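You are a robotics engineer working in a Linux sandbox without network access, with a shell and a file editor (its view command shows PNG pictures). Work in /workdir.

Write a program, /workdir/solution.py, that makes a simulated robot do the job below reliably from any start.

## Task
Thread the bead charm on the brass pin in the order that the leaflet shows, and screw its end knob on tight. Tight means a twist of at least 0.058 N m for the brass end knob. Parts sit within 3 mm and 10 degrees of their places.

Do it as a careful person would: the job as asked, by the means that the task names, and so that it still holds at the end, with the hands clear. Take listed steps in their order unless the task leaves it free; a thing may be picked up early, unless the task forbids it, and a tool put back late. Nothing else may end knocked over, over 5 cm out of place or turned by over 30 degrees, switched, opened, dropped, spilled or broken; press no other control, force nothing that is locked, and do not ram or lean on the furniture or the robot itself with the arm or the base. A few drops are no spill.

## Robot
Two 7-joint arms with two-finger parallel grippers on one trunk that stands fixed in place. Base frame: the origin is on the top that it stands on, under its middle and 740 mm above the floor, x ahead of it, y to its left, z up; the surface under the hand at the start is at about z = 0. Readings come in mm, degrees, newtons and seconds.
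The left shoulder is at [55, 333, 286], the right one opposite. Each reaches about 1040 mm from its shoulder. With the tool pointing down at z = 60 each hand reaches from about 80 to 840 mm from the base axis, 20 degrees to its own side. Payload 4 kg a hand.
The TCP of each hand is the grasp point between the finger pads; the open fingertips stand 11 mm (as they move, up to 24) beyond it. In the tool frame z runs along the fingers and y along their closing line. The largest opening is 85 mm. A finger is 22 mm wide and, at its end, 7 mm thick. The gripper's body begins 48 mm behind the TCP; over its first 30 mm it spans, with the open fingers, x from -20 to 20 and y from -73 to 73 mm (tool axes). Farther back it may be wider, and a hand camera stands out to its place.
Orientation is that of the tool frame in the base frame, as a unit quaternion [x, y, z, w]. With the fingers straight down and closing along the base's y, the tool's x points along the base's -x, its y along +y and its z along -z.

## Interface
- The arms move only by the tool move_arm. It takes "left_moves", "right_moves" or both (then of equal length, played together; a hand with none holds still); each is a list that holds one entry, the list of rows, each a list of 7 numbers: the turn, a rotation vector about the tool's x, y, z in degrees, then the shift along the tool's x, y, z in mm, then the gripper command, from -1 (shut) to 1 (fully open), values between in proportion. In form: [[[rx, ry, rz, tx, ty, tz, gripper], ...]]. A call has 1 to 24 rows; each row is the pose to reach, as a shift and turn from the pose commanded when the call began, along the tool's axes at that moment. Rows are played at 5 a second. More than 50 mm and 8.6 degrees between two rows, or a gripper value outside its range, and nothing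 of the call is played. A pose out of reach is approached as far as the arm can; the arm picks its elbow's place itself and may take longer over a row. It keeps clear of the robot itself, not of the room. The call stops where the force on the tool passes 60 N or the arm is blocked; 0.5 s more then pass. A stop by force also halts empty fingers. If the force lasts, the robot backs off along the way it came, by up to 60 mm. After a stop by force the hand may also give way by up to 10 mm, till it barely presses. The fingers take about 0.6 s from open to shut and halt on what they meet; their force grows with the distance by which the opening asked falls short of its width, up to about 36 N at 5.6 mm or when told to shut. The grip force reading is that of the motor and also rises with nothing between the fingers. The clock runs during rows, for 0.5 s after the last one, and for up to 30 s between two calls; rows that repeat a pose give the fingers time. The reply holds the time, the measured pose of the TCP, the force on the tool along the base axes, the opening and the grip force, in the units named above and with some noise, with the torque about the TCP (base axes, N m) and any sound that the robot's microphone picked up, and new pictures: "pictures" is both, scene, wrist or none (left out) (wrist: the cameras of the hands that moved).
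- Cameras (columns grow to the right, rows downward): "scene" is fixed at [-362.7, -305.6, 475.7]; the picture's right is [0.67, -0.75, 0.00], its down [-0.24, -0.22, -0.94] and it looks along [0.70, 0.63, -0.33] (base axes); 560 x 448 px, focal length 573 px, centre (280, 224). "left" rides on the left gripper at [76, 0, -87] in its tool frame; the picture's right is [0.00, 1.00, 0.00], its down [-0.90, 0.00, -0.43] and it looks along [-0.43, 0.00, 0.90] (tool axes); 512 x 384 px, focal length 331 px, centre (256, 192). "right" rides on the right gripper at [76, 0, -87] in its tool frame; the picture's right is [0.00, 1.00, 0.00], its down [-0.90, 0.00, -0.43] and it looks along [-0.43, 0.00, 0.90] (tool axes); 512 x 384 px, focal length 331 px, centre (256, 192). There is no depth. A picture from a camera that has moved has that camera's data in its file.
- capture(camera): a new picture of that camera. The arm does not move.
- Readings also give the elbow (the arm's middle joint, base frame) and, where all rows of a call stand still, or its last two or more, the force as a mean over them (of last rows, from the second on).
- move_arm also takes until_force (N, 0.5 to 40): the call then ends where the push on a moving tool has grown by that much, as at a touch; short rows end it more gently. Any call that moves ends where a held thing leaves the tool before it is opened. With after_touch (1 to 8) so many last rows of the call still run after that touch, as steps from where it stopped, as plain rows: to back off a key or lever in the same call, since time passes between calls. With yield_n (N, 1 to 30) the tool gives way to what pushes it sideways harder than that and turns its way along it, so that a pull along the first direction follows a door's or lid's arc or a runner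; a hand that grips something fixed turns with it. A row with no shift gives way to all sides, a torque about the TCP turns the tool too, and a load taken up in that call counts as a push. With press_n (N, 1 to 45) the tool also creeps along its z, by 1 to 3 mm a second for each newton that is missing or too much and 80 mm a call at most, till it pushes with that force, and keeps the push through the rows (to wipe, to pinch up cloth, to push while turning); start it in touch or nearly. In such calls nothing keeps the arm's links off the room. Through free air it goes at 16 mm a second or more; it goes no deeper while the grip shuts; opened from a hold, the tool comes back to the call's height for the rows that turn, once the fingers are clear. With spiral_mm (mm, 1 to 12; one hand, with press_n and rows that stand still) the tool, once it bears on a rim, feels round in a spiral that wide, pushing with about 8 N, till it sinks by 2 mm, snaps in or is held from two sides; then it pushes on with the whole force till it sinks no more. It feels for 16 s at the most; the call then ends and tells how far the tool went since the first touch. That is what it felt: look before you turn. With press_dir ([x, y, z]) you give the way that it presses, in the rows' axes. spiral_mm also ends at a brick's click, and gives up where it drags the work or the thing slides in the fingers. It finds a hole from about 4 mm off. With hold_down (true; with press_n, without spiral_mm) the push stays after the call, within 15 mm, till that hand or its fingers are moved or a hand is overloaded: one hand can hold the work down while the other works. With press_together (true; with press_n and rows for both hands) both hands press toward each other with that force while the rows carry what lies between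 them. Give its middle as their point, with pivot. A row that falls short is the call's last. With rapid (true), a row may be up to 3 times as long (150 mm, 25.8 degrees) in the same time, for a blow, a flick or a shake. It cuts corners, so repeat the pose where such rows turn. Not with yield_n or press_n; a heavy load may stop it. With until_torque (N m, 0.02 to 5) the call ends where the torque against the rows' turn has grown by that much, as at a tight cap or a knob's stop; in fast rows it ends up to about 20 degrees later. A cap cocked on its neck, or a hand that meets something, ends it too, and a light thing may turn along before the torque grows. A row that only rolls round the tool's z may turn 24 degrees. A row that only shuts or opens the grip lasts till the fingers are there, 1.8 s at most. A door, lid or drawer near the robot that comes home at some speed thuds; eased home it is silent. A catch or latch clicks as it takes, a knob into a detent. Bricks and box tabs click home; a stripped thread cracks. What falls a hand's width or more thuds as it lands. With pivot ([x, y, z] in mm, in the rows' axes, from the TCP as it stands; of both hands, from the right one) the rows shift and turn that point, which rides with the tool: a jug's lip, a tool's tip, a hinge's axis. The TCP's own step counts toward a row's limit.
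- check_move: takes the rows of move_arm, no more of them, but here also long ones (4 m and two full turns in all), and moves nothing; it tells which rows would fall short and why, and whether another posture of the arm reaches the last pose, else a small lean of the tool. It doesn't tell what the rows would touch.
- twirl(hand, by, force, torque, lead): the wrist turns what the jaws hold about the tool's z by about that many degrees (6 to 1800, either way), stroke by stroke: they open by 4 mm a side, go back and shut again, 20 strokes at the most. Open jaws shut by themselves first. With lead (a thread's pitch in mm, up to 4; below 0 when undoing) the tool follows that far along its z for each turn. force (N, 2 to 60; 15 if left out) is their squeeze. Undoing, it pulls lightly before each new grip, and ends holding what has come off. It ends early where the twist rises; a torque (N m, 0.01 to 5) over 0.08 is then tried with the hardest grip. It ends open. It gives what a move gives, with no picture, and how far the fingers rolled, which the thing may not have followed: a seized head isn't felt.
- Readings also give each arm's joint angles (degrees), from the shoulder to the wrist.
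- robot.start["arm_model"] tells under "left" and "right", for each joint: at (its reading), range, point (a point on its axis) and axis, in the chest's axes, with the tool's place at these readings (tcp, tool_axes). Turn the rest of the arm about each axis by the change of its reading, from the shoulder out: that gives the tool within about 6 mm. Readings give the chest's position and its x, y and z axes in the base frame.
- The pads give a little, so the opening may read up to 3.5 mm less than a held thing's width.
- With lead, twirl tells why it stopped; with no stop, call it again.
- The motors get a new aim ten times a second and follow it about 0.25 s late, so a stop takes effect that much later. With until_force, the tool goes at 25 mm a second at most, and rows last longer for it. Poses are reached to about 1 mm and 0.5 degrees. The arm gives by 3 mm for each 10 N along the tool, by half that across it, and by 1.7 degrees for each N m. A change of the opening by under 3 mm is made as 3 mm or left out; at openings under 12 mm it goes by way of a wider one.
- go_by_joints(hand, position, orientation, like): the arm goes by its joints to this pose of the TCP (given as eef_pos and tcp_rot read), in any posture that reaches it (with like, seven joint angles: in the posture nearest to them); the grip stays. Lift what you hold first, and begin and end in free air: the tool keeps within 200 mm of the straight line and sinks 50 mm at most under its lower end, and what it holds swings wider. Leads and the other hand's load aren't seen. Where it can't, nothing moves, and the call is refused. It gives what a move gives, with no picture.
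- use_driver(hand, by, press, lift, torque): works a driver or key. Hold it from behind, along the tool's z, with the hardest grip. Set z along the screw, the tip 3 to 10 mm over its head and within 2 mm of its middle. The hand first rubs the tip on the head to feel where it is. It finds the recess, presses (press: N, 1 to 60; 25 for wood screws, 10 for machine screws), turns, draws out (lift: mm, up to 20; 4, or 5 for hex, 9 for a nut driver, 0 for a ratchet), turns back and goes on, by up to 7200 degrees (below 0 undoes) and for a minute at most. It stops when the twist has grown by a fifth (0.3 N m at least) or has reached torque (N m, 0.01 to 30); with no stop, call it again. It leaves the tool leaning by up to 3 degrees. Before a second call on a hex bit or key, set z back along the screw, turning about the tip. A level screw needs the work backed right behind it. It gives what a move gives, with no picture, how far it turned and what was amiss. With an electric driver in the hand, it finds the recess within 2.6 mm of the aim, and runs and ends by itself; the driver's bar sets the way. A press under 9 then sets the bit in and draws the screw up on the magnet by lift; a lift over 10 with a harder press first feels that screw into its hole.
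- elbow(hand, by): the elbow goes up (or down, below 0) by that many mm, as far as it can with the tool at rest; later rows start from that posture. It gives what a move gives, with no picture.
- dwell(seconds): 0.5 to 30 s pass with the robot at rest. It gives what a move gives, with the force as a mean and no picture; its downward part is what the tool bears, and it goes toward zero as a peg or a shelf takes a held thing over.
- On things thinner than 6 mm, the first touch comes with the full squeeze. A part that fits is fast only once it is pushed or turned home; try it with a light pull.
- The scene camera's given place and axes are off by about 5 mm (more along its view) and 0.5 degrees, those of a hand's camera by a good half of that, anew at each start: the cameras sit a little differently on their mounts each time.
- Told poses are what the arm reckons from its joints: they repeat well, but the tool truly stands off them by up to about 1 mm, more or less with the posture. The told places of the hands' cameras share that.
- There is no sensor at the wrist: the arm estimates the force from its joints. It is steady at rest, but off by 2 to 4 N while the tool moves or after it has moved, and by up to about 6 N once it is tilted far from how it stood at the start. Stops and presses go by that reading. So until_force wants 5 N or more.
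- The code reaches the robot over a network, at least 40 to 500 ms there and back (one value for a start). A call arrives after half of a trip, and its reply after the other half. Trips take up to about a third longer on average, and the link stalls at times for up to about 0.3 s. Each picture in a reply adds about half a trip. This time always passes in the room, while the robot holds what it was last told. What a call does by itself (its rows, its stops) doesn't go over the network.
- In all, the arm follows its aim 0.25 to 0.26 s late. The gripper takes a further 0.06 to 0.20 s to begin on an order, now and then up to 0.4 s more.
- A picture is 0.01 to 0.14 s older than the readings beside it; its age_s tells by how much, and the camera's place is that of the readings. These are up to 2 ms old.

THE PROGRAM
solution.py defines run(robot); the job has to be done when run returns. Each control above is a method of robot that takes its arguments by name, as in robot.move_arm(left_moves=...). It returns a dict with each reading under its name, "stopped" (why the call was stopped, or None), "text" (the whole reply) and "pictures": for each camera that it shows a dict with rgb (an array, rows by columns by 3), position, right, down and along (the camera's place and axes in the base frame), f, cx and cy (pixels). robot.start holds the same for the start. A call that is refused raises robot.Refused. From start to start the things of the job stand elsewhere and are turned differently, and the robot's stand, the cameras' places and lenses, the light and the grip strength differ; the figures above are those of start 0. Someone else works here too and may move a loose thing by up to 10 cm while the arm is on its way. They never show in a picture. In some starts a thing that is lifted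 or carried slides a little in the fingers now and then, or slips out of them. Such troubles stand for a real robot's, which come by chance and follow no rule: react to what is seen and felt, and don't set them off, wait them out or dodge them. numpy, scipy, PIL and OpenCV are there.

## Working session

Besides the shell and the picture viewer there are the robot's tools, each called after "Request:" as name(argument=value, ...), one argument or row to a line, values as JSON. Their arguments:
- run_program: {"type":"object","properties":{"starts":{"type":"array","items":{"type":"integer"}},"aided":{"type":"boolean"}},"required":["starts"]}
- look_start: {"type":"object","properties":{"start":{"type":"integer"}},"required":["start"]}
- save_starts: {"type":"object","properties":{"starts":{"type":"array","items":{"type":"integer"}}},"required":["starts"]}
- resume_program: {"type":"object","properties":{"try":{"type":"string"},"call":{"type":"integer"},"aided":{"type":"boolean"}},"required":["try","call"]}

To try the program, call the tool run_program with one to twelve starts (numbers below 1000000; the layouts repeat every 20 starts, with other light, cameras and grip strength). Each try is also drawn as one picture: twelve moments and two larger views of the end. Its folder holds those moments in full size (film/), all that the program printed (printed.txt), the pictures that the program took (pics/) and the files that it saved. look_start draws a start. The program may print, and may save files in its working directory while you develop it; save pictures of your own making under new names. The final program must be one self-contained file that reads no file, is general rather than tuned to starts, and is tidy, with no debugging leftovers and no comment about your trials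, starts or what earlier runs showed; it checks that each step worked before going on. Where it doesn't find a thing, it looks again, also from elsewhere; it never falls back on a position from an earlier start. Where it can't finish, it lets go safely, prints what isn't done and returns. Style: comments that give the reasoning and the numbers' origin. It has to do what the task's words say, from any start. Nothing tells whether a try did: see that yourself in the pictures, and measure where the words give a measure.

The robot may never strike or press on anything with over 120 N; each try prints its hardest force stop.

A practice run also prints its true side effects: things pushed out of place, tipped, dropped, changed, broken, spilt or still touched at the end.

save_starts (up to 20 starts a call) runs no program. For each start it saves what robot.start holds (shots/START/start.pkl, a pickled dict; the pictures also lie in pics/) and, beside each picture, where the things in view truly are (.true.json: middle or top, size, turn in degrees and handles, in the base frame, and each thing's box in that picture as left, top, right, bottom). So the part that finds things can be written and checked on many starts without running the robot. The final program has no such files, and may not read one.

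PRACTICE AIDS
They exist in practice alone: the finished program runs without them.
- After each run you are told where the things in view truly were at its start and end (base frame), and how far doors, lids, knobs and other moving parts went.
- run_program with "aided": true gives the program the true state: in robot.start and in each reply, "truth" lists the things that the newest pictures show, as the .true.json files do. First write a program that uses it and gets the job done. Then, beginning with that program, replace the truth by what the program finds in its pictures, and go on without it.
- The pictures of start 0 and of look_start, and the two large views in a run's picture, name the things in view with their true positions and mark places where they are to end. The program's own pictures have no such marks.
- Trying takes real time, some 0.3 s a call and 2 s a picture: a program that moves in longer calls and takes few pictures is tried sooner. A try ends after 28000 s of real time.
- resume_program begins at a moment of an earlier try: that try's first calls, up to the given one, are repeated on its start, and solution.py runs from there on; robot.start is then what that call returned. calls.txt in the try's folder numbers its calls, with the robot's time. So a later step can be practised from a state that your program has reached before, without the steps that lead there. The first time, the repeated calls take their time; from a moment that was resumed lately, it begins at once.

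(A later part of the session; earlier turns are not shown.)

```bash
cd /workdir && cat src/a_head.py src/b_arm.py
```

```text
"""Thread the bead charm on the brass pin and screw its end knob on.

Lengths are in mm and angles in degrees, in the base frame unless said otherwise.
"""
from collections import namedtuple
from itertools import combinations

import cv2
import numpy as np
from scipy.spatial.transform import Rotation

UP = np.array([0.0, 0.0, 1.0])


class GiveUp(Exception):
    """The job cannot go on; the message says why."""


class Retry(Exception):
    """One attempt failed, and another may work; the message says why."""


def unit(v):
    return v / np.linalg.norm(v, axis=-1, keepdims=True)


# ----------------------------------------------------------------------------- arms
# A hand's pose is (x, y, z, yaw, tilt), with the closing line always level. At yaw 0
# the camera is on the -x side; a positive tilt leans the hand over to the camera's side.

# Postures, as joint angles. An arm starts out from one of its homes: drawn in, the hand pointing
# down, and the elbow ahead, to the right or to the left, where it will stay as the arm reaches out.
HOMES = {"left": np.array([[12.0, 15, -10, 92, 3, 73, -22], [44, 16, 30, 90, -8, 76, -13],
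                           [-17, 18, -48, 87, 13, 81, -32]]),
         "right": np.array([[57.0, 15, 15, 92, -4, 74, 4], [29, 16, -20, 91, 5, 74, -5],
                            [80, 17, 44, 88, -12, 80, 10]])}
LEFT_LOOKING = np.array([-23.0, -23, -34, 121, -10, 54, -8])    # leaning back, away from the wall
LEFT_ALOFT = np.array([0.0, -30, 0, 60, 0, 60, 0])      # leaning back, to make room for the right arm
RIGHT_PARKED = np.array([-22.0, 29, 13, 120, 112, -99, -27])    # the hand nearly level, its camera on top
RIGHT_TURNING = np.array([0.0, 0, 0, 125, 20, 0, 20])   # on the way there: wrist straight, arm drawn in


def orientation(yaw, tilt):
    """Tool axes (as columns) for one or many pairs of yaw and tilt."""
    a, t = np.radians(np.broadcast_arrays(yaw, tilt))
    side = np.stack([-np.cos(a), -np.sin(a), 0 * a], -1)
    y = np.stack([-np.sin(a), np.cos(a), 0 * a], -1)
    z = -np.sin(t)[..., None] * side - np.cos(t)[..., None] * UP
    return np.stack([np.cross(y, z), y, z], -1)


def pose_of(tcp, frame, near):
    """The pose for a TCP and tool axes, with the yaw that lies within half a turn of near."""
    x, y, z = frame.T
    yaw = near + (np.degrees(np.arctan2(-y[0], y[1])) - near + 180) % 360 - 180
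    return np.array([*tcp, yaw, np.degrees(np.arctan2(-x[2], -z[2]))])


def between(a, b, step=45.0, turn=8.0):
    """Poses on the straight way from a to b, spaced within a row's 50 mm and 8.6 degrees."""
    d = b - a
    n = max(np.linalg.norm(d[..., :3], axis=-1).max() / step,
            np.linalg.norm(d[..., 3:], axis=-1).max() / turn, 1.0)
    n = int(np.ceil(n))
    return [a + d * (k + 1) / n for k in range(n)]


class Arm:
    """One arm: its readings, its moves, and a model that foretells its posture."""

    def __init__(self, job, name):
        self.job, self.name = job, name
        model = job.robot.start["arm_model"][name]
        chest = np.array(job.robot.start["chest position"])
        self.at, self.limits = np.array(model["at"]), np.array(model["range"])
        self.points, self.axes = np.array(model["point"]) + chest, unit(np.array(model["axis"]))
        self.tool = np.array(model["tcp"]) + chest, np.array(model["tool_axes"]).T
        self.grip = 1.0
        self.camera_shift, self.camera_turn = np.zeros(3), np.zeros(3)
        self.yaw = 360.0 if name == "left" else 0.0
        self.read(job.robot.start)

    def read(self, reply):
        self.tcp = np.array(reply[self.name + "_eef_pos"], float)
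        self.frame = Rotation.from_quat(reply[self.name + "_tcp_rot"]).as_matrix()
        self.joints = np.array(reply[self.name + "_joint angles"], float)
        self.width = reply[self.name + "_width"]

    @property
    def pose(self):
        """The measured pose, its yaw counted on from the last one asked for."""
        return pose_of(self.tcp, self.frame, self.yaw)

    def pose_in(self, joints):
        """The pose in a posture with the hand pointing down; its yaw counts on with the wrist."""
        tcp, frame, _, _ = self.forward(joints[None])
        return pose_of(tcp[0], frame[0], (180 if self.name == "left" else -135) - joints[6])

    def forward(self, joints):
        """TCP, tool axes, joint points and joint axes for many postures at once."""
        n = len(joints)
        turn, shift = np.tile(np.eye(3), (n, 1, 1)), np.zeros((n, 3))
        own = Rotation.from_rotvec((np.radians(joints - self.at)[..., None] * self.axes)
                                   .reshape(-1, 3)).as_matrix().reshape(n, 7, 3, 3)
        points, axes = np.empty((n, 7, 3)), np.empty((n, 7, 3))
        for k in range(7):
            points[:, k], axes[:, k] = turn @ self.points[k] + shift, turn @ self.axes[k]
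            turn = turn @ own[:, k]
            shift = points[:, k] - turn @ self.points[k]
        return turn @ self.tool[0] + shift, turn @ self.tool[1], points, axes

    def solve(self, joints, poses, rounds=3):
        """Postures for these poses by the least joint motion, which is how the arm picks its
        elbow's place away from its stops; also how far each falls short, in mm."""
        joints, goal = joints.copy(), orientation(poses[:, 3], poses[:, 4])
        for k in range(rounds + 1):
            tcp, frame, points, axes = self.forward(joints)
            miss = np.c_[(poses[:, :3] - tcp) / 300,
                         Rotation.from_matrix(goal @ frame.transpose(0, 2, 1)).as_rotvec()]
            if k == rounds:
                return joints, points, 300 * np.linalg.norm(miss, axis=1)
            jac = np.concatenate([np.cross(axes, tcp[:, None] - points) / 300, axes], 2)
            gram = jac.transpose(0, 2, 1) @ jac + 1e-3 * np.eye(6)
            step = np.degrees(jac @ np.linalg.solve(gram, miss[..., None]))[..., 0]
            joints += step / np.maximum(1, np.abs(step).max(1, keepdims=True) / 20)

    def can_follow(self, ways, joints):
        """For ways[n, waypoint, 5]: whether the arm gets along each from this posture, within
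        its joints' ranges and clear of the room and of the other arm."""
        joints, last = np.tile(joints, (len(ways), 1)), ways[:, 0]
        # The elbow joint may come close to its stop; near the others the arm swings its elbow.
        spare = np.array([12, 10, 12, 1, 12, 8, 15])
        good = np.ones(len(ways), bool)
        for k in range(1, ways.shape[1]):
            for poses in between(last, ways[:, k], 60, 15):
                joints, points, short = self.solve(joints, poses)
                good &= (short < 3) & (joints > self.limits[:, 0] + spare).all(1)
                good &= (joints < self.limits[:, 1] - spare).all(1)
                # With the upper arm upright and its hinge crosswise, the elbow may dart to either side.
                good &= (np.abs(joints[:, 1]) > 10) | (np.abs(np.cos(np.radians(joints[:, 2]))) > 0.45)
                good &= self.job.bench.arm_room(poses, points, self.name) > 0
            last = ways[:, k]
        return good

    def move(self, *poses, opening=None, step=45.0, wait=0, **options):
        """Go through these poses on straight lines; the reply tells whether it was stopped."""
        if opening is not None:
            self.grip = float(np.clip(opening / 42.5 - 1, -1, 1))
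        todo, last = [], self.pose
        for pose in poses:
            todo += between(last, np.array(pose, float), step)
            last = todo[-1]
        todo += [last] * wait
        while True:
            part, todo = np.array(todo[:20]), todo[20:]
            turns = Rotation.from_matrix(self.frame.T @ orientation(part[:, 3], part[:, 4]))
            rows = np.c_[turns.as_rotvec(degrees=True), (part[:, :3] - self.tcp) @ self.frame,
                         np.full(len(part), self.grip)]
            self.yaw = part[-1, 3]
            reply = self.job.call("move_arm", **{self.name + "_moves": [rows.tolist()]}, **options)
            if reply["stopped"] or not todo:
                return reply

    def go(self, *poses, **options):
        """A move through free air, which has to arrive."""
        reply = self.move(*poses, **options)
        if reply["stopped"] or np.linalg.norm(self.tcp - np.array(poses[-1])[:3]) > 8:
            raise Retry(f"the {self.name} arm did not get through: {reply['stopped']}")
        return reply

    def hop(self, joints, splits=2):
        """One move by the joints to a posture nearby; if no way is found, by way of the middle."""
        tcp, frame, _, _ = self.forward(joints[None])
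        try:
            reply = self.job.call("go_by_joints", hand=self.name, position=tcp[0].tolist(),
                                  orientation=Rotation.from_matrix(frame[0]).as_quat().tolist(),
                                  like=joints.tolist())
        except Retry:
            if not splits:
                raise
            self.hop((self.joints + joints) / 2, splits - 1)
            return self.hop(joints, splits - 1)
        if reply["stopped"]:
            raise Retry(f"the {self.name} arm did not get through: {reply['stopped']}")

    def swing(self, *postures):
        """Go through these postures by the joints, in free air. A long move by joints may take
        a way of its own, so this goes in hops of about 45 degrees."""
        self.yaw = self.pose_in(postures[-1])[3]
        for goal in postures:
            hops = int(np.ceil(np.abs(goal - self.joints).max() / 45 - 0.05))
            for joints in np.linspace(self.joints, goal, hops + 1)[1:]:
                self.hop(joints)

    def view(self):
        reply = self.job.call("capture", camera=self.name)
        return View(reply["pictures"][self.name], self)
```

```bash
cd /workdir && cat src/c_bench.py src/e_plan.py
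```

```text
# ----------------------------------------------------------------------------- what is in the way

# Heights over the bench, as measured from pictures of the kit.
PIN_TOP, COLLAR_TOP = 163.0, 29.0   # the pin's tip; the collar on which the beads stand
CHARM_TOP = 173.0       # the top of the knob when it is screwed home
BOARD_TOP = 11.0        # a bead board; its pegs stand 5 mm higher
PLATE_TOP, BLOCK_TOP = 7.5, 25.0    # the pin holder's two steps
LEAFLET_RUN = 0.73      # the leaflet leans back by this much for each mm of height
FINGERTIP = 24.3        # how far the nearly shut fingertips stand beyond the TCP
MAST = np.linspace([0, 0, 100], [-200, 0, 660], 12)     # points on the robot's own mast
TRAVEL = 225.0          # a TCP height at which fingers and load pass over the pin


def hand_boxes(opening):
    """The hand as boxes (low corner, high corner) in the tool frame, for y >= 0; the other
    half is its mirror image. From the data sheet and from photographs of the hand; all but
    the fingers are 4 to 6 mm larger than life, as a margin."""
    g = opening / 2
    return np.array([
        [[-11, g, -14], [11, g + 7.5, FINGERTIP]],      # pad
        [[-9, g, -14], [9, g + 13, 18]],                # the pad's carrier
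        [[-19, g - 2, -40], [19, g + 42, -9]],          # lower links
        [[-25, 0, -105], [25, 74, -36]],                # palm and upper links
        [[-44, 0, -190], [44, 44, -95]],                # body
        [[-63, 0, -125], [-30, 20, -78]],               # connector
        [[40, 0, -128], [104, 21, -78]],                # camera
        [[30, 0, -176], [86, 54, -128]],                # the wrist's own sensor housing
        [[-52, 0, -310], [52, 52, -190]],               # wrist
    ], float)


def beside(outline, points):
    """How far points lie outside a rectangle's sides, seen from above; negative inside."""
    sides = np.diff(outline[:3], axis=0)
    along = np.abs((points[..., :2] - outline.mean(0)) @ unit(sides).T)
    return (along - np.linalg.norm(sides, axis=1) / 2).max(-1)


def hand_corners(poses, opening):
    """The corners of the hand's boxes in these poses; the first 32 are those of the fingers."""
    corners = np.array([lattice(*zip(low, high)).reshape(-1, 3) * [1, side, 1]
                        for low, high in hand_boxes(opening) for side in (-1, 1)]).reshape(-1, 3)
    return poses[:, None, :3] + corners @ orientation(poses[:, 3], poses[:, 4]).transpose(0, 2, 1)


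class Bench:
    """The room round the job: the wall on the left, the leaflet ahead, and what stands between."""

    def __init__(self, arms):
        self.arms = arms
        self.pin = None                     # x, y
        self.wall = self.leaflet = None     # the wall's y; x and slant of the leaflet's foot
        self.boards, self.pegs = [], np.zeros((0, 2))   # outlines; x, y
        self.foreign = []                   # outlines of boards that carry another kit
        self.parts = {}                     # loose parts by name
        self.mistakes = []                  # sightings that led nowhere
        self.stack = COLLAR_TOP             # top of what is on the pin

    def set_boards(self, rectangles):
        """A bead board is 104 by 160 mm, with six pegs at 52 mm from each other."""
        self.boards, self.foreign, self.pegs = [], [], np.zeros((0, 2))
        for middle, sides, turn in rectangles:
            if sides[0] > sides[1]:
                sides, turn = sides[::-1], turn + 90
            if np.abs(np.subtract(sides, (104, 160))).max() < 14:
                self.boards.append(cv2.boxPoints((middle, (104, 160), turn)))
                for size in ((52, 104), (52, 0)):
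                    self.pegs = np.r_[self.pegs, cv2.boxPoints((middle, size, turn))]
            else:
                self.boards.append(cv2.boxPoints((middle, sides, turn)))
                if abs(middle[1] - self.pin[1]) > 250:
                    self.foreign.append(self.boards[-1])

    def forget(self, part):
        """Strike a part off the map. A faint sighting is disproved by that, and a clear one by
        the second time, since the first time the part may just have been moved."""
        del self.parts[part.kind.name]
        self.mistakes += [part] * (1 if part.score > CLEAR else 2)

    def is_disproved(self, part):
        return sum(p.kind is part.kind and np.linalg.norm(p.centre - part.centre) < 10 for p in self.mistakes) > 1

    def leaflet_x(self, y, z):
        return self.leaflet[0] + self.leaflet[1] * (y - self.pin[1]) + LEAFLET_RUN * z

    def solids(self):
        """The boards and the holder's two steps, as (outline, top)."""
        steps = [(cv2.boxPoints((tuple(self.pin), sides, 0)), top)
                 for sides, top in (((48, 67), BLOCK_TOP), ((48, 97), PLATE_TOP))]
        return steps + [(board, BOARD_TOP) for board in self.boards]

    def support(self, spot):
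        """Height of the surface on which a part with its centre at this place stands."""
        return max([top for outline, top in self.solids() if beside(outline, spot) < 1.5], default=0.0)

    def settle(self, view, part):
        """Move a part along the line of sight, down to the first surface that would carry it."""
        for z in (BLOCK_TOP, BOARD_TOP, PLATE_TOP, 0.0):
            centre = view.level(part.centre, z + rest_height(part.kind, part.axis))
            if self.support(centre) >= z:
                return part._replace(centre=centre)

    def may_lie(self, view, spot, margin):
        """Whether what shows at this spot may be a loose part, and is not on the leaflet, on
        the wall, on the pin or on another kit's board."""
        heights = np.arange(BLOCK_TOP, self.stack + 1, 2.0)
        return (spot[0] < self.leaflet_x(spot[1], 0) + margin and spot[1] < self.wall + 5 + margin
                and all(np.linalg.norm(view.level(spot, z)[:2] - self.pin) > 12 for z in heights)
                and all(beside(board, view.level(spot, z)) > 0 for board in self.foreign for z in (10, 70)))

    def obstacles(self, part, solids):
        """Balls (x, y, z, radius) that stand for the things round a part."""
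        z = np.arange(BLOCK_TOP, PIN_TOP + 1, 4.0)
        balls = [np.c_[np.tile(self.pin, (len(z), 1)), z, np.where(z < self.stack, 13.0, 4.0)],
                 [[self.pin[0], self.pin[1] + dy, PLATE_TOP - 1, 4.0] for dy in (-41, 41)],     # screws
                 np.c_[self.pegs, np.tile([BOARD_TOP + 3.5, 2.0], (len(self.pegs), 1))],
                 # The hand comes straight down, so the room under a part is of no use to it.
                 [[*(p.centre - down * UP), p.kind.radius + 1] for p in self.parts.values()
                  for down in (0, 8) if np.linalg.norm(p.centre - part.centre) > 12]]
        for outline, top in solids:         # their top edges and their upright ones
            for a, b in zip(outline, np.roll(outline, 1, 0)):
                edge = np.linspace(a, b, int(np.linalg.norm(b - a) / 3) + 2)
                balls.append(np.c_[edge, np.tile([top, 0.0], (len(edge), 1))])
                balls.append([[*a, z, 0.0] for z in np.arange(0, top, 3)])
        for outline in self.foreign:        # whatever stands there is taken as 90 mm high
            spots = lattice(*[np.arange(a, b, 15) for a, b in zip(outline.min(0), outline.max(0))])
            balls.append([[*xy, 70.0, 20.0] for xy in spots[beside(outline, spots) < -30]])
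        balls = np.concatenate([np.reshape(b, (-1, 4)) for b in balls])
        # Only the fingers come down to low things; tall ones count within the camera's sweep.
        near = np.linalg.norm(balls[:, :2] - part.centre[:2], axis=1) < np.where(balls[:, 2] > 20, 200, 80)
        # The robot's own feet: the two arms' columns, and the trunk with its plate.
        feet = [[*arm.points[0, :2], z, 58.0] for arm in self.arms.values() for z in range(0, 330, 30)]
        return np.r_[balls[near], feet, [[x, 0, z, 55.0] for x in (0, 45) for z in (30, 80)]]

    def plane_room(self, corners):
        """The least gap from the hand to the wall, the leaflet and, its fingers apart, the boards."""
        x, y, z = corners.transpose(2, 0, 1)
        gap = np.minimum(self.wall - y, (self.leaflet_x(y, z) - x) / np.hypot(1, LEAFLET_RUN))
        return np.minimum(gap.min(1), z[:, 32:].min(1) - BOARD_TOP)

    def hand_room(self, poses, opening, part):
        """The least gap between the hand and anything else, for many poses round a part."""
        solids = [(outline, top) for outline, top in self.solids() if top > self.support(part.centre)]
        corners = hand_corners(poses, opening)
        room = self.plane_room(corners)
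        for outline, top in solids:
            room = np.minimum(room, np.maximum(beside(outline, corners), corners[..., 2] - top).min(1))
        balls = self.obstacles(part, solids).astype(np.float32)
        local = np.float32((balls[None, :, :3] - poses[:, None, :3]) @ orientation(poses[:, 3], poses[:, 4]))
        local[..., 1] = np.abs(local[..., 1])
        for low, high in np.float32(hand_boxes(opening)):
            out = np.maximum(low - local, local - high)
            gap = np.linalg.norm(np.maximum(out, 0), axis=2) + np.minimum(out.max(2), 0)
            room = np.minimum(room, (gap - balls[:, 3]).min(1))
        return room

    def arm_room(self, poses, points, name):
        """The least gap of an arm, its links as balls of 60 mm, to the room and the robot."""
        def chain(p, tcp, frames):
            t = np.linspace(0, 1, 5)[:, None]
            links = [p[:, a, None] * (1 - t) + p[:, b, None] * t for a, b in ((2, 3), (3, 5), (5, 6))]
            hand = np.array([[0, 0, -20], [0, 0, -80], [50, 0, -110]]) @ frames.transpose(0, 2, 1)
            return np.concatenate(links + [tcp[:, None] + hand], 1)

        def apart(these, those):
            return np.linalg.norm(these[:, :, None] - those, axis=3).min((1, 2))

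        # While one arm works, the other one is out of its way.
        other, resting = ("right", RIGHT_PARKED) if name == "left" else ("left", LEFT_ALOFT)
        tcp, frames, joints, _ = self.arms[other].forward(resting[None])
        own = chain(points, poses[:, :3], orientation(poses[:, 3], poses[:, 4]))
        # Near the mast the arm would dodge with its elbow, which could send that into the wall.
        # The elbow's foretold place is good to about 20 mm, the wrist's is exact.
        return np.minimum.reduce([apart(own, np.r_[chain(joints, tcp, frames)[0], joints[0, :2]]) - 125,
                                  apart(own, MAST) - 145,
                                  self.wall - points[:, 3, 1] - 80, self.wall - own[:, :-3, 1].max(1) - 62,
                                  self.plane_room(hand_corners(poses, 24))])

    def free_spot(self, skip):
        """A bare place, far from everything, where the left hand can come straight down."""
        spots = self.pin + lattice(np.arange(-180.0, 200, 10), np.arange(-270.0, 150, 10)).reshape(-1, 2)
        from_base = np.linalg.norm(spots - self.arms["left"].points[0, :2], axis=1)
        gaps = [beside(board, spots) for board in self.boards]
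        gaps += [np.linalg.norm(spots - p.centre[:2], axis=1) - 12 for name, p in self.parts.items() if name != skip]
        gaps += [np.linalg.norm(spots - self.pin, axis=1) - 70, self.leaflet_x(spots[:, 1], 0) - 25 - spots[:, 0],
                 from_base - 240, 600 - from_base, spots[:, 0] - 130]
        return spots[np.min(gaps, axis=0).argmax()]


# ----------------------------------------------------------------------------- choosing a grasp

# The left hand threads with its camera on the wall's side, so that the right hand can watch
# from the other side, between the fingers. From there it also has half a turn for the knob.
THREAD_YAW = 270.0
LOOK_GAP = 28.0         # a held part's centre over the tip, so that it does not hide the tip
PIN_IN_HAND = 58.0      # how far the pin may stand out over a held bead, short of the palm
HOVER = 45.0            # the last look at a part is from this far over the grasp

# offset: the part's centre in the tool frame. upright: the hand's tilt at which its bore is
# vertical. room: the hand's least gap to anything else. ready: the part can go on the pin as
# it is held; else it is to be set down elsewhere first.
Grasp = namedtuple("Grasp", "pose opening offset upright room ready")


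def holding_at(point, offset, yaw, tilt):
    """The poses at which a part that is held at this offset has its centre at this point."""
    yaw, tilt = np.broadcast_arrays(yaw, tilt)
    tcp = point - (orientation(yaw, tilt) @ offset[..., None])[..., 0]
    return np.concatenate([tcp, yaw[..., None], tilt[..., None]], -1)


def raised(poses, z=TRAVEL):
    poses = np.array(poses, float)
    poses[..., 2] = np.maximum(poses[..., 2], z)
    return poses


def way(bench, start, goal):
    """Waypoints from start to goal: straight up, across, straight down. The hand turns only
    within 130 mm of the pin, where its camera swings clear of the wall and the robot."""
    start, goal = np.broadcast_arrays(start, goal)
    inner = raised([start, goal])
    out = inner[..., :2] - bench.pin
    inner[..., :2] -= out * (1 - 130 / np.maximum(np.linalg.norm(out, axis=-1, keepdims=True), 130))
    return np.stack([start, raised(start), *inner, raised(goal), goal], -2)


def within_wrist(arm, point, yaws):
    """Of the yaws that are whole turns apart, those that the wrist's last joint allows here."""
    x, y = point[:2] - arm.points[0, :2]
    azimuth = np.degrees(np.arctan2(y, x))
    return azimuth + (yaws - azimuth) % 360 - (360 if arm.name == "right" else 0)


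def first_open(arm, ways, joints):
    """The first of these ways that the arm can follow from this posture."""
    for k in range(0, len(ways), 80):
        good = arm.can_follow(ways[k:k + 80], joints)
        if good.any():
            return k + int(good.argmax())
    return None


def find_grasps(bench, arm, part, ready, failed):
    """The grasps of a part for which the hand has room, or nearly, the best one first.
    failed lists the poses that did not work on it."""
    kind, axis = part.kind, part.axis
    yaws = within_wrist(arm, part.centre, np.degrees(np.arctan2(axis[1], axis[0])) + np.arange(0, 360, 10))
    # A part that is only to be moved may be taken anywhere across the pads' width.
    yaw, tilt, shift = lattice(yaws, np.arange(-50.0, 41, 5), [0] if ready else [-7, -3.5, 0, 3.5, 7]).reshape(-1, 3).T
    level = orientation(yaw, 0)
    upright = tilt - np.degrees(np.arctan2(level[..., 0] @ axis, axis[2]))
    upright = (upright + 180) % 360 - 180 if kind is KNOB else (upright + 90) % 180 - 90
    skew = np.abs(level[..., 1] @ axis)
    upright = np.where(skew < 0.7, upright, tilt)       # held by its ends, it cannot be righted

    # The pads' lowest corner stays 1.7 mm over the support. The more the hand leans, the
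    # nearer to that corner the part has to lie, both across the pad and along it (bite).
    below = rest_height(kind, axis) - 1.7
    sin, cos = np.sin(np.radians(tilt)), np.cos(np.radians(tilt))
    usual = np.sign(tilt) * np.minimum(11 - below / (np.abs(sin) + cos), 0.4 * np.abs(tilt))
    shift = usual if ready else shift
    bite = (below - 11 * np.abs(sin) + shift * sin) / cos
    offset = np.c_[shift, 0 * bite, FINGERTIP - bite]
    poses = holding_at(part.centre, offset, yaw, tilt)
    opening = 2 * (kind.radius if axis[2] == 1 else max(kind.radius, kind.height / 2)) + 9

    failures = sum((np.abs((yaw - pose[3] + 90) % 180 - 90) < 25) & (np.abs(tilt - pose[4]) < 15)
                   for pose in failed if np.linalg.norm(pose[:2] - part.centre[:2]) < 25)
    cost = np.abs(tilt) / 10 + np.abs(shift - usual) / 2 + np.abs(yaw - arm.yaw) / 250 + 5 * failures
    fits = (bite > 1.9) & (failures < 2)
    if not ready:
        cost += np.abs(upright - np.clip(upright, -45, 35)) / 3 + 40 * skew
    elif kind is KNOB:      # the wrist can only twirl it about the tool's own axis
        fits &= (tilt == 0) & (axis[2] == 1)
    else:                   # a bore that leans by over 50 degrees is not seen well enough
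        fits &= (upright >= -5) & (upright <= 36) & (skew < 0.03) & (axis[2] > 0.64)
    room = np.full(len(poses), -9.0)
    if fits.any():
        room[fits] = bench.hand_room(poses[fits], opening, part)
    cost += 0.7 * np.maximum(7 - room, 0) + 5 * np.maximum(-room, 0)
    return [Grasp(poses[k], opening, offset[k], upright[k], room[k], ready)
            for k in np.argsort(cost) if room[k] > -2]


def first_in_reach(bench, arm, kind, grasps, start, joints):
    """The first of these grasps that the arm gets to from this pose and posture, and on from
    there to the pin if it is meant for that; None if there is none."""
    if not grasps:
        return None
    poses, _, offsets, uprights, _, ready = map(np.array, zip(*grasps[:400]))
    ways = way(bench, start, poses)
    if ready[0]:
        low = np.append(bench.pin, max(PIN_TOP - PIN_IN_HAND, bench.stack + kind.height / 2))
        at_pin = holding_at(low, offsets, THREAD_YAW, uprights)
        ways = np.concatenate([ways, way(bench, poses, at_pin)], 1)
        if kind is KNOB:
            ways = np.concatenate([ways, at_pin[:, None] - [0, 0, 0, 180, 0]], 1)
    k = first_open(arm, ways, joints)
    return None if k is None else grasps[k]


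def choose_release(bench, arm, part, grasp):
    """The pose at which to set a held part down on a free spot, as upright as may be."""
    spot = np.append(bench.free_spot(part.kind.name), 0)
    yaws = within_wrist(arm, spot, np.arange(0.0, 360, 10))
    best = np.clip(grasp.upright, -50, 40)
    yaw, tilt = lattice(yaws, best - np.sign(best) * np.arange(0, 21, 5)).reshape(-1, 2).T
    # The part hangs 1 mm over the bench, or as much more as the pads' lower corner needs.
    lean, angle = np.radians(tilt - grasp.upright), np.radians(tilt)
    hang = [rest_height(part.kind, np.array([np.sin(a), 0, np.cos(a)])) + 1 for a in lean]
    corner = ((11 - np.sign(tilt) * grasp.offset[0]) * np.abs(np.sin(angle))
              + (FINGERTIP - grasp.offset[2]) * np.cos(angle) + 1.5)
    poses = holding_at(spot + np.maximum(hang, corner)[:, None] * UP, grasp.offset, yaw, tilt)
    room = bench.hand_room(poses, grasp.opening, part._replace(centre=spot))
    cost = np.abs(tilt - best) + np.maximum(10 - room, 0) + np.abs(yaw - arm.pose[3]) / 100
    poses = poses[[k for k in np.argsort(cost) if room[k] > 0.5]]
    k = first_open(arm, way(bench, arm.pose, poses), arm.joints)
    return None if k is None else poses[k]
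```

```bash
cd /workdir && cat src/f_job.py
```

```text
# ----------------------------------------------------------------------------- the job

PITCH = 0.7             # the knob's thread (M4)
FEWEST_TURNS = 4.5      # it takes about six turns, give or take one for where its thread begins
STROKE = 176.0          # the turn of one stroke, within what the wrist's last joint allows
# The twists that end the running down and the tightening. The task asks for 0.058 N m, and
# the pads hold the knob up to about 0.12 N m.
SNUG, TIGHT = 0.07, 0.09

# Looks from above: x and y from the pin, yaw, tilt. At a tilt of -25 the camera looks straight
# down. The first three cover the job's place; the others are for a part that has strayed.
LOOKS = [(60, 0, 270, -25), (60, 0, 180, -25), (60, 0, 90, -25), (60, -170, 90, -25), (-40, -150, 180, 0),
         (20, 60, 180, 5), (110, -60, 180, -40), (40, 110, 270, -25)]
LOOK_HEIGHT = 330.0


class Job:
    def __init__(self, robot):
        self.robot = robot
        self.left, self.right = Arm(self, "left"), Arm(self, "right")
        self.bench = Bench({"left": self.left, "right": self.right})
        self.order, self.done = None, []    # the kinds to put on the pin; those that are on it
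        self.held = None                    # arm, part and grasp while a part is in a hand
        self.right_at = None                # "park", "watch", or None when it is elsewhere
        self.tip = None                     # the pin's tip as last seen
        # While the knob is on the pin: the TCP that set it on, its turn since, and how it was held.
        self.seat, self.turned, self.knob_hold = None, 0.0, None

    def call(self, name, **arguments):
        try:
            reply = getattr(self.robot, name)(**arguments)
        except self.robot.Refused as refusal:
            raise Retry(f"{name} was refused: {refusal}") from None
        trace(self, name, arguments, reply)  #DEBUG
        if "left_eef_pos" in reply:
            self.left.read(reply)
            self.right.read(reply)
        return reply

    # ------------------------------------------------------------------------- getting about

    def travel(self, arm, goal, **options):
        arm.go(*way(self.bench, arm.pose, np.array(goal, float))[1:], **options)

    def go_home(self, arm, *postures):
        """Take an arm to other postures. First it is drawn in, the upper arm nearly upright and
        leaning away from the wall; only then are its twist (the third joint) and the hand turned."""
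        azimuth = 20 if arm is self.left else 45

        def drawn_in(twist, roll):
            lean = -10 if arm is self.left and arm.joints[2] < -azimuth else 10
            return np.array([twist + azimuth, lean, twist, 107 - lean * np.cos(np.radians(twist)), 0, 73, roll])

        if arm is self.right and self.right_at:
            self.place_right("park")
            self.right_at, first = None, RIGHT_TURNING
        else:
            if self.bench.pin is not None and arm.tcp[2] < TRAVEL + 30:
                arm.go(*way(self.bench, arm.pose, arm.pose)[1:3])
            first = drawn_in(np.clip(arm.joints[2], -135, 135), arm.joints[6])
        arm.swing(first, drawn_in(-10, postures[0][6]), *postures)

    def place_right(self, place):
        """The right hand parks out of the left one's way, or watches the pin from 190 mm."""
        right, last = self.right, self.right_at
        if last is None:
            self.go_home(right, RIGHT_TURNING, RIGHT_PARKED)
            self.right_at = last = "park"
        if place != last:
            eye = np.append(self.bench.pin + [10, -190], 240)
            watch = holding_at(eye, np.array([76, 0, -87.0]), -78.0, -80.0)
            park = np.array([*right.forward(RIGHT_PARKED[None])[0][0], -100, -80])
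            # It goes out and in by a point from which it passes over whatever stands on the bench.
            self.right_at = "between"
            right.go(watch + [20, -70, 70, 0, 0], watch if place == "watch" else park)
            self.right_at = place

    def left_to_work(self):
        """The right hand parked, and the left one down from aloft if it has been there."""
        self.place_right("park")
        if self.left.tcp[2] > 500:
            self.go_home(self.left, HOMES["left"][0])

    # ------------------------------------------------------------------------- looking

    def look_from(self, look):
        """A view from above by the left hand, or None where it cannot get there."""
        pose = np.array([*(self.bench.pin + look[:2]), LOOK_HEIGHT, *look[2:]])
        left = self.left
        if self.bench.leaflet and not left.can_follow(way(self.bench, left.pose, pose)[None], left.joints)[0]:
            if not left.can_follow(way(self.bench, left.pose_in(LEFT_LOOKING), pose)[None], LEFT_LOOKING)[0]:
                return None
            self.go_home(left, LEFT_LOOKING)
        self.travel(self.left, pose, opening=85)
        return self.left.view()

    def survey(self):
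        """Find the pin, the room round it and the parts, and read the leaflet."""
        bench, left = self.bench, self.left
        for arm in (left, self.right):
            shift = camera_shift(View(self.robot.start["pictures"][arm.name], arm))
            shift = camera_shift(arm.view()) if shift is None else shift
            arm.camera_shift = np.zeros(3) if shift is None else shift
        self.place_right("park")
        first = np.array([340, 230, LOOK_HEIGHT, 180, -25.0])
        self.go_home(left, LEFT_LOOKING)
        for dx, dy in ((0, 0), (-90, 0), (90, 0), (0, -200)):
            left.go(first + [dx, dy, 0, 0, 0])
            bench.pin = find_holder([left.view()])
            if bench.pin is not None:
                break
        else:
            raise GiveUp("the pin's holder is not to be seen")

        views = [self.look_from(look) for look in LOOKS[:3]]
        for look in LOOKS[3:] + [None]:
            wall, leaflet = find_wall(views, bench.pin), find_leaflet(views, bench.pin)
            if wall and leaflet:
                break
            if look is None:
                raise GiveUp("the wall or the leaflet is not to be seen")
            views.append(self.look_from(look))
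        bench.wall, bench.leaflet = wall, leaflet

        # Map once as told, to learn how the camera is turned, and then again with that known.
        self.map_fixtures(views)
        left.camera_turn = camera_turn(views, [find_parts(view, bench) for view in views])
        for view in views:
            view.turn(left.camera_turn)
        self.map_fixtures(views)
        bench.leaflet = find_leaflet(views, bench.pin) or leaflet
        self.take_note(views)
        self.tip = np.append(bench.pin, PIN_TOP)
        note("survey", bench.pin, bench.wall, bench.leaflet, np.degrees(left.camera_turn), len(bench.boards), len(bench.foreign), bench.parts.values())  #DEBUG

        # The order counts once two views agree on it; closer looks follow if need be.
        readings = [read_leaflet(view, bench) for view in views]
        foot = bench.leaflet[0] - bench.pin[0]
        for dy in (50, -40, 110, -120, None):
            agreed = [order for order in readings if order and readings.count(order) > 1]
            if agreed:
                self.order = [*max(agreed, key=agreed.count), KNOB]
                return
            view = dy is not None and self.look_from((foot - 110, dy, 180, -40))
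            readings += [read_leaflet(view, bench)] if view else []
        raise GiveUp("the leaflet cannot be read")

    def map_fixtures(self, views):
        holder = find_holder(views)
        self.bench.pin = self.bench.pin if holder is None else holder
        self.bench.set_boards(find_boards(views))

    def take_note(self, views):
        """Enter the loose parts that these views show. A clear sighting overrules an older
        entry, since things may be moved; a faint one only overrules a fainter one."""
        parts = self.bench.parts
        sightings = [part for view in views for part in find_parts(view, self.bench).values()]
        for name, part in {p.kind.name: p for p in sorted(sightings, key=lambda p: p.score)}.items():
            known = parts.get(name)
            moved = known and np.linalg.norm(known.centre - part.centre) > 7
            if part.kind not in self.done and (not known or moved and part.score > min(CLEAR, known.score)):
                parts[name] = part

    def search(self, kind):
        """Map the job's place anew, and look farther afield till the part shows clearly."""
        self.left_to_work()
        parts = self.bench.parts
        views = [view for view in map(self.look_from, LOOKS[:3]) if view]
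        if len(views) == 3:
            self.bench.set_boards(find_boards(views))
        self.take_note(views)
        for look in LOOKS[3:]:
            if kind.name in parts and parts[kind.name].score > CLEAR:
                break
            view = self.look_from(look)
            self.take_note([view] if view else [])
        note("search", [parts.get(kind.name)], len(self.bench.boards), len(self.bench.foreign))  #DEBUG
        if kind.name not in parts:
            self.bench.mistakes.clear()
            raise Retry("it is not to be seen")

    def look_closely(self, arm, part, looks):
        """The part's exact place and lie, from just over it; None if it is not there.
        looks gathers the views of it for as long as it stays where it is."""
        view, bench = arm.view(), self.bench
        looks[:] = [look for look in looks if np.linalg.norm(look[1] - part.centre) < 8]
        looks.append((view, fit(view, part.kind, part.centre, part.axis, 7).centre))
        seen = judged(view, lie_of(part.kind, looks))
        note("close", [seen], mismatch(colour_of(view, seen), part.kind.colour), len(looks))  #DEBUG
        if seen.score < FAINT + 0.08:
            looks.clear()
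            bench.forget(part)
            self.take_note([view])
            return None
        self.take_note([view])
        height = bench.support(part.centre) + rest_height(part.kind, seen.axis)
        seen = bench.parts[part.kind.name] = seen._replace(centre=view.level(seen.centre, height))
        return seen

    # ------------------------------------------------------------------------- picking up

    def choose(self, part, failed):
        """The arm, the home that it has to start from if any, and the grasp. Best is one by the
        left hand that is fit for the pin; else either hand has to move the part first. The last
        resort is a grasp that leaves no room, since the hand feels its way down anyway."""
        bench, left, right = self.bench, self.left, self.right
        at_work = left if left.tcp[2] < 500 else None if self.right_at else right
        choices = [(left, True), (left, False)]
        choices.insert(0 if at_work is right else 2, (right, False))
        tight = []

        def lists():
            for arm, ready in choices:
                grasps = find_grasps(bench, arm, part, ready, failed)
                tight.append((arm, [g for g in grasps if g.room <= 0.5 and not ready]))
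                yield arm, [g for g in grasps if g.room > 0.5]
            yield from tight

        for arm, grasps in lists():
            for home in [None] * (arm is at_work) + list(HOMES[arm.name]):
                start = (arm.pose, arm.joints) if home is None else (arm.pose_in(home), home)
                grasp = first_in_reach(bench, arm, part.kind, grasps, *start)
                if grasp:
                    return arm, home, grasp
        bench.forget(part)
        raise Retry("neither hand can get at it")

    def hover(self, part, failed):
        """Choose arm and grasp, get the other arm out of the way, and go just over the part."""
        arm, home, grasp = self.choose(part, failed)
        note("grasp", arm.name, home, grasp)  #DEBUG
        if arm is self.left:
            self.left_to_work()
        elif self.left.tcp[2] < 500:
            self.place_right("park")
            self.go_home(self.left, LEFT_ALOFT)
        if home is not None:
            self.go_home(arm, home)
        self.travel(arm, grasp.pose + [0, 0, HOVER, 0, 0], opening=grasp.opening)
        return arm, grasp

    def pick(self, kind, failed):
        """Take a part from the bench. It is looked at from just over it, since it may have
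        been moved, and the grasp is chosen anew until what is seen agrees with the plan."""
        bench, looks = self.bench, []
        for _ in range(6):
            if kind.name not in bench.parts:
                self.search(kind)
            part = bench.parts[kind.name]
            arm, grasp = self.hover(part, failed)
            seen = self.look_closely(arm, part, looks)
            if seen is None:
                continue
            pose = grasp.pose + np.append(seen.centre - part.centre, [0, 0])
            # For the pin the bore has to be known to 5 degrees; for moving the part, 15 will do.
            agrees = seen.axis @ part.axis > np.cos(np.radians(5 if grasp.ready else 15))
            if agrees and bench.hand_room(pose[None], grasp.opening, seen)[0] > min(0, grasp.room - 0.7):
                break
        else:
            raise Retry("no grasp agrees with how it is seen to lie")

        failed.append(pose)
        arm.go(pose + [0, 0, 30, 0, 0])
        arm.move(pose, step=5, until_force=10)
        if arm.tcp[2] > pose[2] + 2.5:
            raise Retry("the fingers met something on the way down")
        arm.move(pose, opening=0, wait=3)
        del bench.parts[kind.name]
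        self.held = arm, seen, grasp._replace(pose=pose)
        self.check_hold()
        self.carry(pose + [0, 0, HOVER, 0, 0], step=20)
        failed.pop()

    def has_hold(self):
        """The pads give, so the opening reads up to 3.5 mm under the width of what they hold."""
        arm, part, _ = self.held
        return 2 * part.kind.radius - 4.5 < arm.width < max(2 * part.kind.radius, part.kind.height) + 3.5

    def check_hold(self):
        if not self.has_hold():
            raise Retry(f"it is not in the fingers, which are {self.held[0].width} mm apart")

    def carry(self, *poses, **options):
        self.held[0].go(*poses, **options)
        self.check_hold()

    def set_down(self):
        """Put the held part on a free spot, or else back where it was."""
        arm, part, grasp = self.held
        if arm is self.left:
            self.place_right("park")
        pose = choose_release(self.bench, arm, part, grasp)
        pose = grasp.pose + [0, 0, 1, 0, 0] if pose is None else pose
        note("release", pose)  #DEBUG
        self.carry(*way(self.bench, arm.pose, pose + [0, 0, 20, 0, 0])[1:])
        arm.move(pose, step=4, until_force=7)
        centre = arm.tcp + arm.frame @ grasp.offset
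        arm.move(arm.pose, opening=grasp.opening + 4, wait=3)
        self.held = None
        arm.go(arm.pose + [0, 0, HOVER, 0, 0], step=20)
        centre[2] = self.bench.support(centre) + part.kind.height / 2
        self.bench.parts[part.kind.name] = Part(part.kind, centre, UP, CLEAR)

    # ------------------------------------------------------------------------- at the pin

    def aim(self):
        """Hold the part just over the pin and see both with both cameras. Returns the pose
        that puts its underside on the tip; the cameras' own errors drop out of that."""
        left, (_, part, grasp) = self.left, self.held
        over = holding_at(self.tip + LOOK_GAP * UP, grasp.offset, THREAD_YAW, grasp.upright)
        for rise in (0, 5, 10):
            self.carry(over + [0, 0, rise, 0, 0])
            self.place_right("watch")
            own, side = left.view(), self.right.view()
            guess = left.tcp + left.frame @ grasp.offset
            parts = [fit(view, part.kind, guess, UP, 7) for view in (own, side)]
            tips = [find_tip(view, self.tip) for view in (own, side)]
            note("aim", guess, parts, tips)  #DEBUG
            if any(tip is None for tip in tips) or min(p.score for p in parts) < 0.35:
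                continue
            centre, tip = meet(own, parts[0].centre, side, parts[1].centre), meet(own, tips[0], side, tips[1])
            # Both cameras see the offset along the closing line, so they have to agree on that.
            along = [(p.centre - t)[0] for p, t in zip(parts, tips)]
            note("met", centre, tip, along, left.frame.T @ (centre - left.tcp), grasp.offset)  #DEBUG
            if abs(along[0] - along[1]) < 1.5 and abs(tip[2] - PIN_TOP) < 5:
                self.tip = tip
                offset = left.frame.T @ (centre - left.tcp)
                self.held = left, part, grasp._replace(offset=offset)
                if part.kind is KNOB and abs(offset[0]) > 3.5:
                    raise Retry("it has slid off the wrist's axis")
                shift = tip + part.kind.height / 2 * UP - centre
                return np.array([*(left.tcp + shift), THREAD_YAW, grasp.upright])
        raise Retry("it cannot be lined up with the pin")

    def feed(self, depth, enough):
        """Lower the held part over the pin's tip by depth, or till it meets something. If that
        is short of enough it sits on the tip: lift it and aim again."""
        left, (_, part, grasp) = self.left, self.held
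        over = holding_at(self.tip + LOOK_GAP * UP, grasp.offset, THREAD_YAW, grasp.upright)
        self.carry(*way(self.bench, left.pose, over)[1:])
        for _ in range(3):
            touch = self.aim()
            # The arm lands within about 1 mm; a second try at the same pose halves that.
            for _ in range(3):
                self.carry(touch + [0, 0, 4, 0, 0], step=10)
                if np.linalg.norm(left.tcp[:2] - touch[:2]) < 0.4:
                    break
            left.move(touch - [0, 0, depth, 0, 0], step=2, until_force=6)
            note("fed", touch, left.pose, touch[2] - left.tcp[2])  #DEBUG
            self.check_hold()
            if touch[2] - left.tcp[2] >= enough:
                return touch
        self.carry(touch + [0, 0, 20, 0, 0])
        raise Retry("it does not go over the pin's tip")

    def thread(self):
        """Put the held bead over the pin, take it as far down as the hand can, and let go."""
        left, kind = self.left, self.held[1].kind
        try:
            touch = self.feed(12, 7)
        except Retry:
            # A bead that has left the fingers over the pin may well have gone down it.
            if self.has_hold() or np.linalg.norm(left.tcp[:2] - self.tip[:2]) > 30:
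                raise
        else:
            low = max(PIN_TOP - PIN_IN_HAND, self.bench.stack + kind.height / 2 + 3)
            left.move(touch - [0, 0, PIN_TOP + kind.height / 2 - low, 0, 0], step=5, until_force=7)
        self.let_go()

    def set_knob(self):
        """Set the held knob on the pin, whose tip goes about 2.7 mm in before the threads meet."""
        self.feed(6, 1.9)
        self.seat, self.turned, self.knob_hold = self.left.tcp, 0.0, self.held

    def stroke(self, by, torque):
        """Turn the knob by one stroke; returns what stopped that, if anything. Each stroke starts
        from the same yaw: left to itself, the wrist would run into its stop and swing the elbow."""
        left = self.left
        if not self.held:
            lead = PITCH * np.clip(self.turned / 360, 0, 6.5)
            left.go(np.array([*(self.seat - lead * UP), THREAD_YAW + min(by, 0), 0]), opening=26)
        self.held = None
        reply = self.call("twirl", hand="left", by=by, force=30, torque=torque, lead=PITCH * np.sign(by))
        left.yaw -= reply["fingers rolled"]
        self.turned += reply["fingers rolled"]
        stop = reply["stopped"] or ""
        if "nothing" in stop:
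            self.seat = None
            raise Retry("it has left the pin")
        return stop

    def tighten(self):
        """Turn the knob down till two strokes have ended on the twist. One that binds early sits
        askew, and one that never binds has missed the thread: both are taken off again."""
        stops, torque = 0, SNUG
        while stops < 2 and self.turned < 10 * 360:
            binds = "twist" in self.stroke(STROKE, torque)
            # A stroke that runs on at the higher twist proves nothing: the pads may be slipping.
            stops = stops + binds if binds or torque == TIGHT else 0
            torque = TIGHT if binds and self.turned > FEWEST_TURNS * 360 else SNUG
        if stops == 2 and self.turned > FEWEST_TURNS * 360:
            return self.let_go()
        for _ in range(int(self.turned / STROKE) + 3):
            if "come off" in self.stroke(-STROKE, 0.15):
                self.held, self.seat, self.left.grip = self.knob_hold, None, -1.0
                break
        raise Retry("it does not run down the thread as it should")

    def let_go(self):
        """Open the left hand and take it straight up."""
        self.left.move(self.left.pose, opening=36, wait=3)
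        self.held = None
        self.left.go(raised(self.left.pose))

    def is_on_pin(self, kind):
        """Whether the side view shows this part in its place on the pin."""
        self.place_right("watch")
        view = self.right.view()
        z = CHARM_TOP - KNOB.height / 2 if kind is KNOB else self.bench.stack + kind.height / 2
        place = np.array([*self.tip[:2], z + self.tip[2] - PIN_TOP])
        seen = judged(view, fit(view, kind, place, UP, 2.5))
        note("on pin", place, [seen], colour_of(view, seen), mismatch(colour_of(view, seen), kind.colour))  #DEBUG
        return seen.score > 0.35      # the bare pin scores about 0

    # ------------------------------------------------------------------------- the whole

    def recover(self):
        """After a failed attempt: hands empty and up, so that the next one starts clean."""
        if self.held and self.has_hold():
            self.held[0].go(raised(self.held[0].pose))
            self.set_down()
        self.held = None
        for arm in (self.left, self.right):
            if arm.tcp[2] < TRAVEL - 5 and not (arm is self.right and self.right_at):
                arm.move(arm.pose, opening=max(arm.width, 30), wait=2)
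                arm.go(raised(arm.pose))

    def put_on(self, kind, failed):
        """One attempt at a part; False if it has only been moved to where it can be taken better."""
        if self.seat is None:
            self.pick(kind, failed)
            if not self.held[2].ready:
                self.set_down()
                self.left_to_work()
                return False
        if kind is KNOB:
            if self.seat is None:
                self.set_knob()
            self.tighten()
        else:
            self.thread()
        return True

    def mount(self, kind):
        """Get one part onto the pin, in as many attempts as is reasonable."""
        failed = []
        for attempt in range(12):
            try:
                self.recover()
                if self.put_on(kind, failed) and self.is_on_pin(kind):
                    return
            except Retry as trouble:
                print(f"{kind.name}: {trouble}")
                note("RETRY", kind.name, trouble)  #DEBUG
                if attempt % 3 == 2:        # the map may be out of date
                    self.bench.parts.pop(kind.name, None)
        raise GiveUp(f"the {kind.name} could not be put on")

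    def work(self):
        self.survey()
        print("The leaflet shows:", ", ".join(kind.name for kind in self.order))
        for kind in self.order:
            self.mount(kind)
            self.done.append(kind)
            self.bench.stack += kind.height
            note("done", kind.name)  #DEBUG
        print("The charm is threaded and its knob is tight.")


def run(robot):
    job = Job(robot)
    try:
        job.work()
    except (GiveUp, Retry) as trouble:
        undone = [kind.name for kind in job.order if kind not in job.done] if job.order else ["everything"]
        print(f"Stopped: {trouble}. Not done: {', '.join(undone)}.")
    try:
        job.recover()
        job.left_to_work()
        job.go_home(job.left, HOMES["left"][0])
    except Retry as trouble:
        print(f"The hands could not be cleared: {trouble}.")
```

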